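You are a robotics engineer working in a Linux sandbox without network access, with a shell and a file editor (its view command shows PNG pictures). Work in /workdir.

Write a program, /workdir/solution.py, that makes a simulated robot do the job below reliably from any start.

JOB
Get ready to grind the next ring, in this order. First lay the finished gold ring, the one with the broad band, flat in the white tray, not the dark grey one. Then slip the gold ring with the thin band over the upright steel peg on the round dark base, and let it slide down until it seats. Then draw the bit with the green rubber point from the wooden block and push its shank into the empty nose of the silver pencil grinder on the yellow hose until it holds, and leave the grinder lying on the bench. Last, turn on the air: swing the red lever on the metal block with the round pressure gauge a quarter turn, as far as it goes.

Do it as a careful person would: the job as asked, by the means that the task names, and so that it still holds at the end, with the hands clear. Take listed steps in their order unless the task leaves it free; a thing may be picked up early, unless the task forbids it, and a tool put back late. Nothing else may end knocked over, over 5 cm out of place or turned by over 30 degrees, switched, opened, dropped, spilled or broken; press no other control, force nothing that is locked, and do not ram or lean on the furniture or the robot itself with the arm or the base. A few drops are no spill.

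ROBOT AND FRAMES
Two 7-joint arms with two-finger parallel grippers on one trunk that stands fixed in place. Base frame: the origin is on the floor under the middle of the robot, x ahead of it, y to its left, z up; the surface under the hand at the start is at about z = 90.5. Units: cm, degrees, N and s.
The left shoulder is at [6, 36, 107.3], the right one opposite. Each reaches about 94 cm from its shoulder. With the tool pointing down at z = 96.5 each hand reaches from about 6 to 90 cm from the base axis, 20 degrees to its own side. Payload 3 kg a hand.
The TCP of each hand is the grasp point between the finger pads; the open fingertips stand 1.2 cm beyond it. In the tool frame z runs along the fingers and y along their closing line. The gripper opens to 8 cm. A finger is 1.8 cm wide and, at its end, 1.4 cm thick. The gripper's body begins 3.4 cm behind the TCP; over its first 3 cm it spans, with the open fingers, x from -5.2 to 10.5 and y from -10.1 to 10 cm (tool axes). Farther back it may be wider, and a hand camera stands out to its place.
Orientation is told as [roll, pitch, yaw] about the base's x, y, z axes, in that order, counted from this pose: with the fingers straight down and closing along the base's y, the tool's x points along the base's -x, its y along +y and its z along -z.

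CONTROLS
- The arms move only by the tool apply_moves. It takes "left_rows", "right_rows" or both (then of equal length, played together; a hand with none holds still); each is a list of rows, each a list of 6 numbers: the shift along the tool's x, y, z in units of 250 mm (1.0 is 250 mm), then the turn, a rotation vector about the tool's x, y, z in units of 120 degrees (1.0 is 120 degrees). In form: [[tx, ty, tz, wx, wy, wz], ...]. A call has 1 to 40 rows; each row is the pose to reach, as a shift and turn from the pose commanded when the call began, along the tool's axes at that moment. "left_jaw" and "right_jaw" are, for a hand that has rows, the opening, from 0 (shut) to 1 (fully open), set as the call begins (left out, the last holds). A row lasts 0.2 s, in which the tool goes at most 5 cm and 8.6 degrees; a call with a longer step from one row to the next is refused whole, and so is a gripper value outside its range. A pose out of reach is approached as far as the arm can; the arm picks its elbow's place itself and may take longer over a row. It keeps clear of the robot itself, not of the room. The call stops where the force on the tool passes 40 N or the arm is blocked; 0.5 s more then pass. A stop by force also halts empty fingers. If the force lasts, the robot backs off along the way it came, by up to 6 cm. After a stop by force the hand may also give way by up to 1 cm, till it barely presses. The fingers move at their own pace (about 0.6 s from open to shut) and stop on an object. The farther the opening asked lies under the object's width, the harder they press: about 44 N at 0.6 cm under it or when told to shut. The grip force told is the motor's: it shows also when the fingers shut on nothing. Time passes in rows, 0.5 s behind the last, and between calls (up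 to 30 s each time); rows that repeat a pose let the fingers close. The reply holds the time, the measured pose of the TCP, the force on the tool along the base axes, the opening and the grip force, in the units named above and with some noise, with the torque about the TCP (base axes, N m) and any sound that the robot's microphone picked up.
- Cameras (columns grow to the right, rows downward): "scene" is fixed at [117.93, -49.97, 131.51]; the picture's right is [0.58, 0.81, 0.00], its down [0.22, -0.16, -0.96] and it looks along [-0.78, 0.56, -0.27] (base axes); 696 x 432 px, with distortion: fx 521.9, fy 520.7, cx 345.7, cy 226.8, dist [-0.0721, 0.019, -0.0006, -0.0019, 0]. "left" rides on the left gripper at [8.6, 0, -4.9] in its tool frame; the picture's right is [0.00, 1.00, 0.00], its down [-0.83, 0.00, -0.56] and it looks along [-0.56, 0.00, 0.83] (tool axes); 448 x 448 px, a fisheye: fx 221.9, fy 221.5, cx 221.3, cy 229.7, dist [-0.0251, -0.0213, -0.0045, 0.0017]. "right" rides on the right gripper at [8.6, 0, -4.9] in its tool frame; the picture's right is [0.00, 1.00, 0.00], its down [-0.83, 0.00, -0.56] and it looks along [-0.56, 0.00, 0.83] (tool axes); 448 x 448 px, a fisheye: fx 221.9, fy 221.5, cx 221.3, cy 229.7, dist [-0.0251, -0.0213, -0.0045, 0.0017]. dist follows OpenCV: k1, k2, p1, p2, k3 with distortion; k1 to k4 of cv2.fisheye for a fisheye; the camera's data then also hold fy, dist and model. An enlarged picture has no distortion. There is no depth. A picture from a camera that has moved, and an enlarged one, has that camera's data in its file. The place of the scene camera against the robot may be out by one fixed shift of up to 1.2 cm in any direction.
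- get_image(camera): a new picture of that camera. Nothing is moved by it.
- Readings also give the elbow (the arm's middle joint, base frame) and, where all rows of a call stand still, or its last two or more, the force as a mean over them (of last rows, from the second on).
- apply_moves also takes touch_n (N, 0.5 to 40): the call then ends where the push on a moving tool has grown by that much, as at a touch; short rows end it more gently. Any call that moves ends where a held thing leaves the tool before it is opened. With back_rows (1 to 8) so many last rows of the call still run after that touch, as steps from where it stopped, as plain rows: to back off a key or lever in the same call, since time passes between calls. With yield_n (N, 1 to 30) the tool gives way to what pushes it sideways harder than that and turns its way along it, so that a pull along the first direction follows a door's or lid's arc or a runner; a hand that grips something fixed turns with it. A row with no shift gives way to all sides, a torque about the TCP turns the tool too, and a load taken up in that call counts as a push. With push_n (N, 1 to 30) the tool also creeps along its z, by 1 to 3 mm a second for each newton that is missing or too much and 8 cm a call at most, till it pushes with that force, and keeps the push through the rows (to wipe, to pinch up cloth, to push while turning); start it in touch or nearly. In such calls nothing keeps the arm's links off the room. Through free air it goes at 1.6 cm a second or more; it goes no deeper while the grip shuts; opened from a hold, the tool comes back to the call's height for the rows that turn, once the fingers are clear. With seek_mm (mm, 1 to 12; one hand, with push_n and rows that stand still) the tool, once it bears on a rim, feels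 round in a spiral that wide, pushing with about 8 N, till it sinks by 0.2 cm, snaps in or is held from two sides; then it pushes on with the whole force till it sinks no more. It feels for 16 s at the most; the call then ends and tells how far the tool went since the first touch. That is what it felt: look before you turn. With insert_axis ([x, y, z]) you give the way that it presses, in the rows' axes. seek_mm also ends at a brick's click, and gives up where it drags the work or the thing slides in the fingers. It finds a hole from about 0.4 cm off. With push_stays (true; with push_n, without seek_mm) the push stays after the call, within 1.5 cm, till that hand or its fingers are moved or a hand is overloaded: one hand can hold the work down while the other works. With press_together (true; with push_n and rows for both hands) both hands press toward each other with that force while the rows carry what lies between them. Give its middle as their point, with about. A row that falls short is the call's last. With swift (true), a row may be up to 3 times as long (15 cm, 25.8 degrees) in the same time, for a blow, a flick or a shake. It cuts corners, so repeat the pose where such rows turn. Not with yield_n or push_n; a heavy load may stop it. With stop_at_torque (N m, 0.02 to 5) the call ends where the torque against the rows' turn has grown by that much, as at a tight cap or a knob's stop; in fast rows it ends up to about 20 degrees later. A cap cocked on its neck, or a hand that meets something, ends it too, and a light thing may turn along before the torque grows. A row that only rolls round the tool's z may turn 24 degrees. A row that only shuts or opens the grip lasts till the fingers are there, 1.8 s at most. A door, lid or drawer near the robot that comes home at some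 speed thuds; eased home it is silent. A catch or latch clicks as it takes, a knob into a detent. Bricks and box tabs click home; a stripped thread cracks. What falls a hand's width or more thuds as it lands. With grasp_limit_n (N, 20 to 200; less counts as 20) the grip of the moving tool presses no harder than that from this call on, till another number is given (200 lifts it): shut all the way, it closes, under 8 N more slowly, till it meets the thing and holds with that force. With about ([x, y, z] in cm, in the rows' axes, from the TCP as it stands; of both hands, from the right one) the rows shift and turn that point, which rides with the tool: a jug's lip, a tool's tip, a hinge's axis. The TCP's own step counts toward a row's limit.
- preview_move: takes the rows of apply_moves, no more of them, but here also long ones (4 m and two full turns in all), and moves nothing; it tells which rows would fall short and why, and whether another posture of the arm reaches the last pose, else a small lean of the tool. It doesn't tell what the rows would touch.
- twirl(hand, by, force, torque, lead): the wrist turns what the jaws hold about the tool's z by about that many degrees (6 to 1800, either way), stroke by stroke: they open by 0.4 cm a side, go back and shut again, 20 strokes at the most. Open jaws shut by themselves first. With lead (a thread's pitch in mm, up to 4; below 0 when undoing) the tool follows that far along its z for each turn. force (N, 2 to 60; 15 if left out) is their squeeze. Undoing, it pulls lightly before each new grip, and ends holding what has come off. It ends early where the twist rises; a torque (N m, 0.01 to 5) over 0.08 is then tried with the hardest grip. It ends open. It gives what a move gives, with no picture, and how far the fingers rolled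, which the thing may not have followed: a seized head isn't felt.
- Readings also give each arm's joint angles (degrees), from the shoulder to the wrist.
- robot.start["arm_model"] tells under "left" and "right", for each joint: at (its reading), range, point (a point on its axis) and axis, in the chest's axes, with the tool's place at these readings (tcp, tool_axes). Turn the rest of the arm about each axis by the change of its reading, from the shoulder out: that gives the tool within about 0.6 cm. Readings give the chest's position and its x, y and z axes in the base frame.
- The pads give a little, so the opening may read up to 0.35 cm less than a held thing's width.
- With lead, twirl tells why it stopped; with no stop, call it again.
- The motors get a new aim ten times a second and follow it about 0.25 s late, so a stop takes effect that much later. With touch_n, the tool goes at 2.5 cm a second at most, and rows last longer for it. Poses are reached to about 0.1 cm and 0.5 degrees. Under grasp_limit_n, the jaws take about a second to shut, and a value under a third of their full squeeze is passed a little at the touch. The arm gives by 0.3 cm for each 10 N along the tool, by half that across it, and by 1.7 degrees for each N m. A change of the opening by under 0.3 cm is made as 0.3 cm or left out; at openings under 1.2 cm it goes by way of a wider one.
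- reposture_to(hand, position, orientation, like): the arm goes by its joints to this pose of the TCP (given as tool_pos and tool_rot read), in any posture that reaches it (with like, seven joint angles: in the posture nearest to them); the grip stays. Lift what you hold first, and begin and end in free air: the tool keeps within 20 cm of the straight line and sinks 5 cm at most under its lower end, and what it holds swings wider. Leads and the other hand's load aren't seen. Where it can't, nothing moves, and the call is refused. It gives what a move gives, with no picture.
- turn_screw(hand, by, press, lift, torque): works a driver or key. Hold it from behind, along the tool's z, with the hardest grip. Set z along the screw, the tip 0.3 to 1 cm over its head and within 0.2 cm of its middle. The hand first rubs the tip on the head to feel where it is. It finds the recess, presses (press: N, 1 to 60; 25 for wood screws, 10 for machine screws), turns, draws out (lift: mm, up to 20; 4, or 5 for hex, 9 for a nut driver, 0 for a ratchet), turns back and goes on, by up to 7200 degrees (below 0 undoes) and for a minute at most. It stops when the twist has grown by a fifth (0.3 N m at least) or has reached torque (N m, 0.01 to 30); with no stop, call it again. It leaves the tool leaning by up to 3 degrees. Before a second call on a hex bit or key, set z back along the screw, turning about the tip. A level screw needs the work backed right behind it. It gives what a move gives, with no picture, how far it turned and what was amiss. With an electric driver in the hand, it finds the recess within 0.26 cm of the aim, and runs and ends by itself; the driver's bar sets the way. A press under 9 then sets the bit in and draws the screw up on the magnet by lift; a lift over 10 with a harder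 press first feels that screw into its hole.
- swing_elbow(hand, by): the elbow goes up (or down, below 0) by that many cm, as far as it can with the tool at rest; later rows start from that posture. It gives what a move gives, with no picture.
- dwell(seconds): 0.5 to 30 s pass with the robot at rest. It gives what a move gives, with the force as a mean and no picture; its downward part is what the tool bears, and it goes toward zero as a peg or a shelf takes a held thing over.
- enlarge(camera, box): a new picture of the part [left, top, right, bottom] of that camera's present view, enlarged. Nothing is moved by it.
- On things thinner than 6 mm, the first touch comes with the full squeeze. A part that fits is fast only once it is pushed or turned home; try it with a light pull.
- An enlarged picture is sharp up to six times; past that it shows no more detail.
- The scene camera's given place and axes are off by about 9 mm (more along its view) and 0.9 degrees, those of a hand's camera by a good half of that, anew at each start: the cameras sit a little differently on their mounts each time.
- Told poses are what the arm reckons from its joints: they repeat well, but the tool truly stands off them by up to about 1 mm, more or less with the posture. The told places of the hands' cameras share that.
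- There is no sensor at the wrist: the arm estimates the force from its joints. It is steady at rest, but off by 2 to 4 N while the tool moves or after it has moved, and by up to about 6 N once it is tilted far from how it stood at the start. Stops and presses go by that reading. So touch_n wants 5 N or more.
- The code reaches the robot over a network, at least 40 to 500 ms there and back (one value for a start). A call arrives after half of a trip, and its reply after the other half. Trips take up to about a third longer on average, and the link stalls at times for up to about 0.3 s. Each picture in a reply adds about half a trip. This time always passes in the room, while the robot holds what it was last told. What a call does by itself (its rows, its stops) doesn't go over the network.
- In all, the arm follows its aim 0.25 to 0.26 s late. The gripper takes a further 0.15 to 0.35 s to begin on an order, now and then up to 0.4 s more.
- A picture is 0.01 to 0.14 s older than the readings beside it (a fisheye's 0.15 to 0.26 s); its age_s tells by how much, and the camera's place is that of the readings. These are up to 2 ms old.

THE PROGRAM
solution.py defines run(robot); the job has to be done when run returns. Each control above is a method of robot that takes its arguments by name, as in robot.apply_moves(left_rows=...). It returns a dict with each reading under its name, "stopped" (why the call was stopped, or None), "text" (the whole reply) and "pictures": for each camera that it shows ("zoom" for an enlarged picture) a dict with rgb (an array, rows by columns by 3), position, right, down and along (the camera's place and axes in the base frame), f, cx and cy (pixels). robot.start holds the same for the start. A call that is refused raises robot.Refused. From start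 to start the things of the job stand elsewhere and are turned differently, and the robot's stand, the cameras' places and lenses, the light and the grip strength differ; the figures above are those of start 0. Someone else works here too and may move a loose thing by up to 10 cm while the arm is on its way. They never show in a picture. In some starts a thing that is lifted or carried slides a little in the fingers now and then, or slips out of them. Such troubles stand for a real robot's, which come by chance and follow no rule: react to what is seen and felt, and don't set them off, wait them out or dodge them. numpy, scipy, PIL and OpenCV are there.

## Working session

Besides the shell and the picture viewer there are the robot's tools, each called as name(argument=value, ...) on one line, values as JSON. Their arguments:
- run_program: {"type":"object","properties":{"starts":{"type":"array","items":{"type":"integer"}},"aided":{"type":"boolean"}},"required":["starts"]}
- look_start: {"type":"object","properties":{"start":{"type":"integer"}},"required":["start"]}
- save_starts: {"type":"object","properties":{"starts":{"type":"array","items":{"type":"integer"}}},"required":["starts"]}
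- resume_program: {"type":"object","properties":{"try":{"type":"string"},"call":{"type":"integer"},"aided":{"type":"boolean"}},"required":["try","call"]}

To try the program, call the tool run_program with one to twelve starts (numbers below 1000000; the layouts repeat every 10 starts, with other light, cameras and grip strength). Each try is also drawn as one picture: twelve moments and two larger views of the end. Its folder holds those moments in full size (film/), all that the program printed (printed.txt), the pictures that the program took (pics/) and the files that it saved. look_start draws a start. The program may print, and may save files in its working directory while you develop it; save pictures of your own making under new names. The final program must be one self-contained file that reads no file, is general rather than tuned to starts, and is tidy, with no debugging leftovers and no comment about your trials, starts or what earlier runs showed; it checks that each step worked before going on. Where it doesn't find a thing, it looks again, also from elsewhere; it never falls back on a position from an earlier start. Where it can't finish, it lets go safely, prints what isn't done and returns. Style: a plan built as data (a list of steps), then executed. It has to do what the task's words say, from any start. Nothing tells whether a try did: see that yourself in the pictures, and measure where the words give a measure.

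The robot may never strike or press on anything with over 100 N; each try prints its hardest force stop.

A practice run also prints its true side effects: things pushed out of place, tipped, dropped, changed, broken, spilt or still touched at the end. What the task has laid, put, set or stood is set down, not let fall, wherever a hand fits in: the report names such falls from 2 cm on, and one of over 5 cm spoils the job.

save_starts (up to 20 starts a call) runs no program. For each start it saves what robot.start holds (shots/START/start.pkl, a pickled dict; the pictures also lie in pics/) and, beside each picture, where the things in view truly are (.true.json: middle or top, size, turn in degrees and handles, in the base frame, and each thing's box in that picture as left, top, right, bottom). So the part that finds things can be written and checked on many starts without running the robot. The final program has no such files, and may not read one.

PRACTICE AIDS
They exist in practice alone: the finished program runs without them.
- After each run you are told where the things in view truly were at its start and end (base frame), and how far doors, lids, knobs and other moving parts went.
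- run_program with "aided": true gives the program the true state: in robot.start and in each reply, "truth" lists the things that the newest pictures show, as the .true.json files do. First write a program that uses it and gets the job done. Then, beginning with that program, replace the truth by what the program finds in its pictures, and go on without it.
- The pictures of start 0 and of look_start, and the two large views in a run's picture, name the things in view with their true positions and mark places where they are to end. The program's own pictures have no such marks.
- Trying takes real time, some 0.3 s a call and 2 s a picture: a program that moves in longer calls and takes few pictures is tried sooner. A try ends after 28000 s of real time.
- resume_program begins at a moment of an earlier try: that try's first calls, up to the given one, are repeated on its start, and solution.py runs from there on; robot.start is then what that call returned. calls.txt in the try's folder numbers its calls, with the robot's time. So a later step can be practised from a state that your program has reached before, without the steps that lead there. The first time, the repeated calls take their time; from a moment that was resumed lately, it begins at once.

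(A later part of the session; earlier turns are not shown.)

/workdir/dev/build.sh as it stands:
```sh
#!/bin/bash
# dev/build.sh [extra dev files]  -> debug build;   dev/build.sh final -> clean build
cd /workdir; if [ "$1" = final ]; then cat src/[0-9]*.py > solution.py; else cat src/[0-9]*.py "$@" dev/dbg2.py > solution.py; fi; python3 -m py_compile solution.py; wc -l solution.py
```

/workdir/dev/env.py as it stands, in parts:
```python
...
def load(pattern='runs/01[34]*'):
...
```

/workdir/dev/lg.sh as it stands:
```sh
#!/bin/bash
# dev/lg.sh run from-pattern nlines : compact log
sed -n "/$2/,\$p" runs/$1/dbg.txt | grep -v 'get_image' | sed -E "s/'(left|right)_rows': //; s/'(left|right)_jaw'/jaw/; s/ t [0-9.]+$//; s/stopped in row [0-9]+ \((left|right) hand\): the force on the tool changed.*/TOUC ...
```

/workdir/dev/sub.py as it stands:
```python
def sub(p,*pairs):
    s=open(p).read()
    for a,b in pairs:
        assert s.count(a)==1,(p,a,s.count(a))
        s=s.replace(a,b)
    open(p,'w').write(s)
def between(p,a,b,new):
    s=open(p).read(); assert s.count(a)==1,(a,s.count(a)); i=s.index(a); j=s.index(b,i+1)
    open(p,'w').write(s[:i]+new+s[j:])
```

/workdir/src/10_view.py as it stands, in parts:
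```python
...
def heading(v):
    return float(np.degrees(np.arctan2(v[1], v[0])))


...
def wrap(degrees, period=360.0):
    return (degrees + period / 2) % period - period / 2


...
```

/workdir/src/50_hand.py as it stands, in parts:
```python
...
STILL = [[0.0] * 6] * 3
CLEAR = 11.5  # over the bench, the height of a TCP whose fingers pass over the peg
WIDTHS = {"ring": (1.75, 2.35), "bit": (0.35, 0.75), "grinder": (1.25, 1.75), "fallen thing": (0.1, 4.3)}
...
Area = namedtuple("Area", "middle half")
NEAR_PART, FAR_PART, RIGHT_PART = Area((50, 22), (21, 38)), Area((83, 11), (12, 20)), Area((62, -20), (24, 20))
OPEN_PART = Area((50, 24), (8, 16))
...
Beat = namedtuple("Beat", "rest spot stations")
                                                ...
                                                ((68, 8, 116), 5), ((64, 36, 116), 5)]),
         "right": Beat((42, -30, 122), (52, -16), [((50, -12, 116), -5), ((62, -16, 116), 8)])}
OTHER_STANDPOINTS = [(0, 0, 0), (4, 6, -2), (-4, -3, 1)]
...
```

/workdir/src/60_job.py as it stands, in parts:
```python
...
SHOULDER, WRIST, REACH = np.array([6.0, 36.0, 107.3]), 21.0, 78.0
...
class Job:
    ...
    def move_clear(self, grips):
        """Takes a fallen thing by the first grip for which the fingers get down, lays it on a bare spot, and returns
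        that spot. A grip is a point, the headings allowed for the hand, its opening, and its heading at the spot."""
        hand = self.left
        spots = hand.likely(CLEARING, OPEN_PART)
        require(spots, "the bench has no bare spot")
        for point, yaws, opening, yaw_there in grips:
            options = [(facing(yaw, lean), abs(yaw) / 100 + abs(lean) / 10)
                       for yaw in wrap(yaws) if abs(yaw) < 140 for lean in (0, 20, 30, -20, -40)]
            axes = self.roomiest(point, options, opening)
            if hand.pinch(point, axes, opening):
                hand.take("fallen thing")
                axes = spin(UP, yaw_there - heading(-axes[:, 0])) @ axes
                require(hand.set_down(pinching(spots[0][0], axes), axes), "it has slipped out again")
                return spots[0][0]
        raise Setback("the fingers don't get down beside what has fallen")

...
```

run_program(starts=[43,44,45], aided=true)

```text
start 43: the program ran to its end; ended at 433 s after 275 calls; force stops 0; side effects: rough ring2 was dropped, not set down; picture: runs/021_start43/film.png
truly, at the start (base frame, cm): broad cast ring middle [43.7, 10.6, 90.8], turned -29.0 degrees; white ring tray top [43.1, 42.1, 90.8], turned 48.0 degrees; rough ring middle [52.9, 9.2, 90.7], turned -98.0 degrees; steel ring peg top [55.0, 22.5, 94.4], turned -154.0 degrees; pencil air grinder middle [62.5, -0.2, 91.5], turned 80.0 degrees; red air cock middle [69.0, -23.8, 96.7], turned to 0.0 degrees (shut 0.0, open 90.0); wooden ring stick middle [66.8, 36.0, 91.6], turned 94.0 degrees; steel ring peg middle [55.0, 22.5, 94.7], turned -154.0 degrees; cotton polishing mop middle [71.0, -40.6, 102.0], turned to 0.0 degrees (shut 0.0, open 360.0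); red rouge bar middle [75.0, 29.0, 91.6], turned 100.0 degrees; white ring tray middle [43.1, 42.1, 91.3], turned 48.0 degrees; white felt bob middle [81.0, 20.0, 93.5], turned 90.0 degrees; yellow grinder hose middle [71.2, -11.8, 91.8]; yellow polishing cloth middle [75.2, 50.2, 90.6], its own corners [[84.0, 41.8, 90.6], [83.6, 58.5, 90.7], [66.9, 58.3, 90.8], [67.2, 41.7, 90.6]], 100% lying open; blow gun trigger middle [67.2, 8.7, 91.4], turned to -0.0 degrees (shut 0.0, open 14.0); green rubber point middle [81.1, 14.1, 93.6], turned 90.0 degrees
truly, at the end (base frame, cm): broad cast ring middle [43.0, 42.1, 91.2], turned 2.0 degrees; white ring tray top [43.1, 42.1, 90.8], turned 48.0 degrees; rough ring middle [65.3, 50.5, 91.5], turned -139.0 degrees; steel ring peg top [55.0, 22.5, 94.4], turned -154.0 degrees; pencil air grinder middle [62.5, -0.2, 91.5], turned 80.0 degrees; red air cock middle [69.0, -23.8, 96.7], turned to 0.0 degrees (shut 0.0, open 90.0); steel ring peg middle [55.0, 22.5, 94.7], turned -154.0 degrees; white ring tray middle [43.1, 42.1, 91.3], turned 48.0 degrees; wooden ring stick middle [66.8, 36.0, 91.6], turned 94.0 degrees; red rouge bar middle [75.0, 29.0, 91.6], turned 100.0 degrees; vice jaw middle [38.2, -52.0, 97.5], slid to -0.0 (shut 0.0, open 8.0); yellow polishing cloth middle [75.2, 50.2, 90.6], its own corners [[84.0, 41.8, 90.6], [83.6, 58.5, 90.7], [66.9, 58.3, 90.8], [67.2, 41.7, 90.6]], 100% lying open; blow gun trigger middle [67.2, 8.7, 91.4], turned to -0.0 degrees (shut 0.0, open 14.0); vice screw bar middle [30.7, -52.0, 95.1], turned to -0.0 degrees (shut 0.0, open 200.0); white felt bob middle [81.0, 20.0, 93.5], turned 90.0 degrees; cotton polishing mop middle [71.0, -40.6, 102.0], turned to 0.0 degrees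 (shut 0.0, open 360.0)
truly, parts that move: red air cock turns from 0 (shut) to 90 (open) degrees: 0 at the start, 0 to 0 on the way, 0 at the end; cotton polishing mop turns from 0 (shut) to 360 (open) degrees: 0 at the start, 0 to 0 on the way, 0 at the end; blow gun trigger turns from 0 (shut) to 14 (open) degrees: -0 at the start, -0 to -0 on the way, -0 at the end; vice jaw slides from 0 (shut) to 80 (open) mm: -0 at the start, -0 to -0 on the way, -0 at the end; vice screw bar turns from 0 (shut) to 200 (open) degrees: -0 at the start, -0 to -0 on the way, -0 at the end; knurled throttle collar turns from 0 (shut) to 90 (open) degrees: 0 at the start, 0 to 0 on the way, 0 at the end; press ram slides from 0 (shut) to 42 (open) mm: 0 at the start, 0 to 0 on the way, 0 at the end; bench scale tare button slides from 0 (shut) to 2 (open) mm: -0 at the start, -0 to -0 on the way, -0 at the end
Setback while trying to drop: the ring can't be found
Setback while trying to drop: the ring can't be found
Not done: drop; slip the thin ring over the peg

start 44: the program ran to its end; ended at 496 s after 294 calls; force stops 0; side effects: rough ring2 was dropped, not set down; picture: runs/021_start44/film.png
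truly, at the start (base frame, cm): broad cast ring middle [48.1, 15.8, 90.8], turned -10.0 degrees; white ring tray top [51.1, 47.1, 90.8], turned -98.0 degrees; rough ring middle [41.5, 20.6, 90.7], turned -155.0 degrees; steel ring peg top [48.7, -8.0, 94.4], turned 92.0 degrees; pencil air grinder middle [62.5, -10.2, 91.5], turned 80.0 degrees; red air cock middle [69.0, -33.8, 96.7], turned to 0.0 degrees (shut 0.0, open 90.0); wooden ring stick middle [66.8, 26.0, 91.6], turned 94.0 degrees; steel ring peg middle [48.7, -8.0, 94.7], turned 92.0 degrees
truly, at the end (base frame, cm): broad cast ring middle [51.0, 47.2, 91.2], turned -8.0 degrees; white ring tray top [51.1, 47.1, 90.8], turned -98.0 degrees; rough ring middle [46.4, -17.7, 90.7], turned 128.0 degrees; steel ring peg top [48.7, -8.0, 94.4], turned 92.0 degrees; pencil air grinder middle [62.5, -10.2, 91.5], turned 80.0 degrees; red air cock middle [69.0, -33.8, 96.7], turned to 0.0 degrees (shut 0.0, open 90.0); white ring tray middle [51.1, 47.1, 91.3], turned -98.0 degrees; wooden ring stick middle [66.8, 26.0, 91.6], turned 94.0 degrees; yellow polishing cloth middle [75.2, 40.2, 90.6], its own corners [[84.0, 31.8, 90.6], [83.6, 48.5, 90.7], [66.9, 48.3, 90.8], [67.2, 31.7, 90.6]], 100% lying open; red rouge bar middle [75.0, 19.0, 91.6], turned 100.0 degrees; steel ring peg middle [48.7, -8.0, 94.7], turned 92.0 degrees; vice jaw middle [38.2, -62.0, 97.5], slid to -0.0 (shut 0.0, open 8.0); knurled throttle collar middle [60.2, -10.1, 91.4], turned to 0.0 degrees (shut 0.0, open 90.0); cotton polishing mop middle [71.0, -50.6, 102.0], turned to 0.0 degrees (shut 0.0, open 360.0); white felt bob middle [81.0, 10.0, 93.5], turned 90.0 degrees; yellow grinder hose middle [71.2, -21.8, 91.8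]
truly, parts that move: red air cock turns from 0 (shut) to 90 (open) degrees: 0 at the start, 0 to 0 on the way, 0 at the end; vice jaw slides from 0 (shut) to 80 (open) mm: -0 at the start, -0 to -0 on the way, -0 at the end; cotton polishing mop turns from 0 (shut) to 360 (open) degrees: 0 at the start, 0 to 0 on the way, 0 at the end; knurled throttle collar turns from 0 (shut) to 90 (open) degrees: 0 at the start, 0 to 0 on the way, 0 at the end; vice screw bar turns from 0 (shut) to 200 (open) degrees: -0 at the start, -0 to -0 on the way, -0 at the end; blow gun trigger turns from 0 (shut) to 14 (open) degrees: -0 at the start, -0 to -0 on the way, -0 at the end; press ram slides from 0 (shut) to 42 (open) mm: 0 at the start, 0 to 0 on the way, 0 at the end; press lever turns from 0 (shut) to 110 (open) degrees: -0 at the start, -0 to -0 on the way, -0 at the end
Setback while trying to slip the thin ring over the peg: the ring can't be found
Setback while trying to slip the thin ring over the peg: the ring can't be found
Not done: slip the thin ring over the peg

start 45: the program ran to its end; ended at 205 s after 112 calls; force stops 0; side effects: none; picture: runs/021_start45/film.png
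truly, at the start (base frame, cm): broad cast ring middle [57.8, 10.7, 90.8], turned 71.0 degrees; white ring tray top [47.9, 37.8, 90.8], turned 155.0 degrees; rough ring middle [48.5, 21.5, 90.7], turned 154.0 degrees; steel ring peg top [45.6, 8.4, 94.4], turned 77.0 degrees; pencil air grinder middle [62.5, -5.2, 91.5], turned 80.0 degrees; red air cock middle [69.0, -28.7, 96.7], turned to 0.0 degrees (shut 0.0, open 90.0); cotton polishing mop middle [71.0, -45.5, 102.0], turned to 0.0 degrees (shut 0.0, open 360.0); yellow grinder hose middle [71.3, -16.8, 91.8]; knurled throttle collar middle [60.2, -5.1, 91.4], turned to 0.0 degrees (shut 0.0, open 90.0); blue blow gun hose middle [76.8, -4.8, 91.0]; wooden ring stick middle [66.8, 31.0, 91.6], turned 94.0 degrees; white ring tray middle [47.9, 37.8, 91.3], turned 155.0 degrees; blow gun trigger middle [67.2, 3.7, 91.4], turned to -0.0 degrees (shut 0.0, open 14.0); steel ring peg middle [45.6, 8.4, 94.7], turned 77.0 degrees; blue blow gun middle [69.6, 6.5, 91.4], turned 90.0 degrees; red rouge bar middle [75.0, 24.0, 91.6], turned 100.0 degrees
truly, at the end (base frame, cm): broad cast ring middle [50.5, 4.9, 90.8], turned 151.0 degrees; white ring tray top [47.9, 37.8, 90.8], turned 155.0 degrees; rough ring middle [48.5, 21.5, 90.7], turned 154.0 degrees; steel ring peg top [45.6, 8.4, 94.4], turned 77.0 degrees; pencil air grinder middle [62.5, -5.2, 91.5], turned 80.0 degrees; red air cock middle [69.0, -28.7, 96.7], turned to 0.0 degrees (shut 0.0, open 90.0); white ring tray middle [47.9, 37.8, 91.3], turned 155.0 degrees; wooden ring stick middle [66.8, 31.0, 91.6], turned 94.0 degrees; red rouge bar middle [75.0, 24.0, 91.6], turned 100.0 degrees; steel ring peg middle [45.6, 8.4, 94.7], turned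 77.0 degrees; yellow polishing cloth middle [75.2, 45.3, 90.6], its own corners [[84.0, 36.8, 90.6], [83.6, 53.6, 90.7], [66.9, 53.4, 90.8], [67.2, 36.7, 90.6]], 100% lying open; vice jaw middle [38.2, -57.0, 97.5], slid to -0.0 (shut 0.0, open 8.0); cotton polishing mop middle [71.0, -45.5, 102.0], turned to 0.0 degrees (shut 0.0, open 360.0); white felt bob middle [81.0, 15.0, 93.5], turned 90.0 degrees; vice screw bar middle [30.7, -57.0, 95.1], turned to -0.0 degrees (shut 0.0, open 200.0); blow gun trigger middle [67.2, 3.7, 91.4], turned to -0.0 degrees (shut 0.0, open 14.0)
truly, parts that move: red air cock turns from 0 (shut) to 90 (open) degrees: 0 at the start, 0 to 0 on the way, 0 at the end; cotton polishing mop turns from 0 (shut) to 360 (open) degrees: 0 at the start, 0 to 0 on the way, 0 at the end; knurled throttle collar turns from 0 (shut) to 90 (open) degrees: 0 at the start, 0 to 0 on the way, 0 at the end; blow gun trigger turns from 0 (shut) to 14 (open) degrees: -0 at the start, -0 to -0 on the way, -0 at the end; vice jaw slides from 0 (shut) to 80 (open) mm: -0 at the start, -0 to -0 on the way, -0 at the end; vice screw bar turns from 0 (shut) to 200 (open) degrees: -0 at the start, -0 to -0 on the way, -0 at the end; press ram slides from 0 (shut) to 42 (open) mm: 0 at the start, 0 to 0 on the way, 0 at the end; bench scale tare button slides from 0 (shut) to 2 (open) mm: -0 at the start, -0 to -0 on the way, -0 at the end
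Setback while trying to lay the broad ring flat in the white tray: the fingers don't get down beside what has fallen
Setback while trying to lay the broad ring flat in the white tray: the fingers don't get down beside what has fallen
Not done: lay the broad ring flat in the white tray; drop; drop; drop; slip the thin ring over the peg
```

```bash
cd /workdir && for s in 43 44 45; do echo == $s; grep -E "DROP|!!!|'left_jaw': 0.0|T (rough|broad)" runs/021_start$s/dbg.txt | cut -c1-130 | awk '/ T /{last=$0; next} {if(last!="")print last; last=""; print}' | head -40; done; dev/lg.sh 021_start45 'DROP' 200 170 | grep -B16 -m1 '!!!'
```

```text
== 43
      T rough ring [52.9, 9.2, 90.7] 0
54 L {'left_rows': 3, 'left_jaw': 0.0} [43.69, 10.59, 91.74] [-0.1, 0.2, -0.1] F[-1.4, 1.0, 3.2] w1.99   t 83.0
      T broad cast ring [55.6, 19.4, 92.6] 0
DROP peg [ 55.58  19.44 102.  ]
84 L {'left_rows': 3, 'left_jaw': 0.0} [55.61, 19.34, 93.82] [0.2, 39.7, -44.6] F[-1.7, 0.1, 1.1] w1.99   t 134.3
      T broad cast ring [49.6, 8.2, 90.8] 0
101 L {'left_rows': 3, 'left_jaw': 0.0} [49.55, 8.31, 91.76] [0.0, 0.0, -9.8] F[0.1, 0.8, 3.1] w1.87   t 168.4
      T broad cast ring [43.0, 42.1, 91.2] 0
125 L {'left_rows': 3, 'left_jaw': 0.0} [52.89, 9.24, 91.73] [-0.3, 0.1, 70.2] F[0.6, 1.0, 1.7] w1.95   t 211.7
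      T rough ring [56.7, 29.1, 90.7] 0
DROP peg [ 58.09  25.05 102.  ]
155 L {'left_rows': 3, 'left_jaw': 0.0} [56.63, 29.28, 91.7] [0.0, 0.0, -90.0] F[-0.3, 0.7, 1.6] w2.03   t 257.6
      T rough ring [65.3, 50.5, 91.5] 90
DROP peg [ 54.27  22.87 101.99]
!!! the ring can't be found
!!! the ring can't be found
== 44
      T rough ring [41.5, 20.6, 90.7] 0
56 L {'left_rows': 3, 'left_jaw': 0.0} [47.97, 15.79, 91.76] [0.0, 0.0, 0.1] F[0.9, 0.8, 0.4] w1.94   t 89.2
      T broad cast ring [51.4, -7.1, 92.6] 0
DROP peg [ 51.12  -7.1  102.02]
86 L {'left_rows': 3, 'left_jaw': 0.0} [51.33, -7.07, 93.88] [0.2, 40.2, 0.1] F[-0.2, 1.8, 2.8] w1.91   t 144.6
      T broad cast ring [50.5, 8.5, 90.8] 0
103 L {'left_rows': 3, 'left_jaw': 0.0} [50.42, 8.5, 91.78] [-0.1, 0.0, -0.1] F[-0.9, 0.3, 1.5] w1.88   t 179.4
      T broad cast ring [51.0, 47.2, 91.2] 0
126 L {'left_rows': 3, 'left_jaw': 0.0} [41.59, 20.53, 91.76] [0.0, 0.0, 9.9] F[-1.0, 0.3, -0.1] w1.94   t 221.9
      T rough ring [57.0, 0.3, 90.7] 0
DROP peg [ 51.73  -4.85 102.02]
158 L {'left_rows': 3, 'left_jaw': 0.0} [57.09, 0.38, 91.79] [-0.1, 0.2, 19.8] F[0.3, 0.1, -0.3] w1.94   t 276.9
      T rough ring [46.5, -0.6, 90.7] 180
DROP peg [ 44.73  -6.94 102.02]
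188 L {'left_rows': 3, 'left_jaw': 0.0} [46.56, -0.61, 91.78] [0.3, 0.0, -69.9] F[-0.5, 0.8, -0.3] w1.88   t 328.1
      T rough ring [46.4, -17.7, 90.7] 0
DROP peg [ 47.56 -11.81 102.  ]
!!! the ring can't be found
!!! the ring can't be found
== 45
      T rough ring [48.5, 21.5, 90.7] 0
57 L {'left_rows': 3, 'left_jaw': 0.0} [57.9, 10.75, 91.75] [0.0, 0.0, 50.1] F[-1.8, -0.3, 1.3] w1.98   t 89.0
      T broad cast ring [50.5, 4.9, 90.8] 180
DROP peg [ 48.47   6.62 101.7 ]
!!! the fingers don't get down beside what has fallen
!!! the fingers don't get down beside what has fallen
    search (([50.52  4.92 90.8 ] 0))
 q0.98 q0.98    measure_ring ([50.61  4.95 90.7 ] [-0.01  0.02  1.  ] 0.58)
    search (([45.6  8.4 92.3] 0))
    search (([45.6  8.4 92.3] 0))
81 L {14} [45.66, 8.41, 101.99] [0.0, 0.1, -0.1] F[-0.7, 0.2, 0.5] w3.29  
82 enlarge l
    search (([45.   8.8 92.3] 0))
 q0.88 q0.88 q0.20 q0.88 q0.88    measure_peg [45.72  8.45 90.25]
    search (([57.   19.25 90.5 ] 0))
    search (([45.6  8.4 92.3] 0))
    search (([48.   37.75 91.7 ] -24))
83 L {20, jaw: 0.36} [50.17, 5.39, 102.08] [0.3, -19.7, 133.3] F[0.2, -0.1, 0.5] w2.88  
84 L {'touch_n': 8.0, 17} [50.15, 5.65, 99.77] [0.3, -19.7, 132.7] F[-0.1, -0.3, 2.3] w2.88  
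85 L {'touch_n': 8.0, 19} [50.04, 5.67, 97.52] [0.7, -20.0, 131.7] F[-1.1, 0.3, 1.7] w2.88  
86 L {'touch_n': 5.0, 39} [50.09, 5.72, 95.15] [0.7, -20.0, 130.7] F[0.7, -0.7, 1.0] w2.88  
87 L {'touch_n': 5.0, 33} [50.11, 5.63, 93.14] [0.6, -20.0, 129.8] F[0.6, 0.2, 0.8] w2.88  
!!! the fingers don't get down beside what has fallen
```

```bash
cd /workdir && python3 - <<'EOF'
exec(open('dev/sub.py').read())
H='src/50_hand.py'; J='src/60_job.py'
sub(H,('Area((50, 22), (21, 38))','Area((50, 19), (21, 41))'),('Beat((42, -30, 122)','Beat((42, -42, 122)'),
('CLEAR = 11.5  # over the bench, the height of a TCP whose fingers pass over the peg','CLEAR = 12.3  # over the bench, the height of a TCP whose fingers pass over the peg and the gauge'))
sub(J,('''                       for yaw in wrap(yaws) if abs(yaw) < 140 for lean''','''                       for yaw in wrap(yaws) if abs(yaw - heading(point - SHOULDER)) < 135 for lean'''))
EOF
python3 - <<'EOF'
import pickle,glob
f=sorted(glob.glob('/workdir/shots/*/start.pkl'))[0]; s=pickle.load(open(f,'rb'))
for j in s['arm_model']['left']['joints'] if 'joints' in s['arm_model']['left'] else s['arm_model']['left']: print(j)
EOF
dev/build.sh
```

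```text
at
range
point
axis
slides
tcp
tool_axes
1500 solution.py
```

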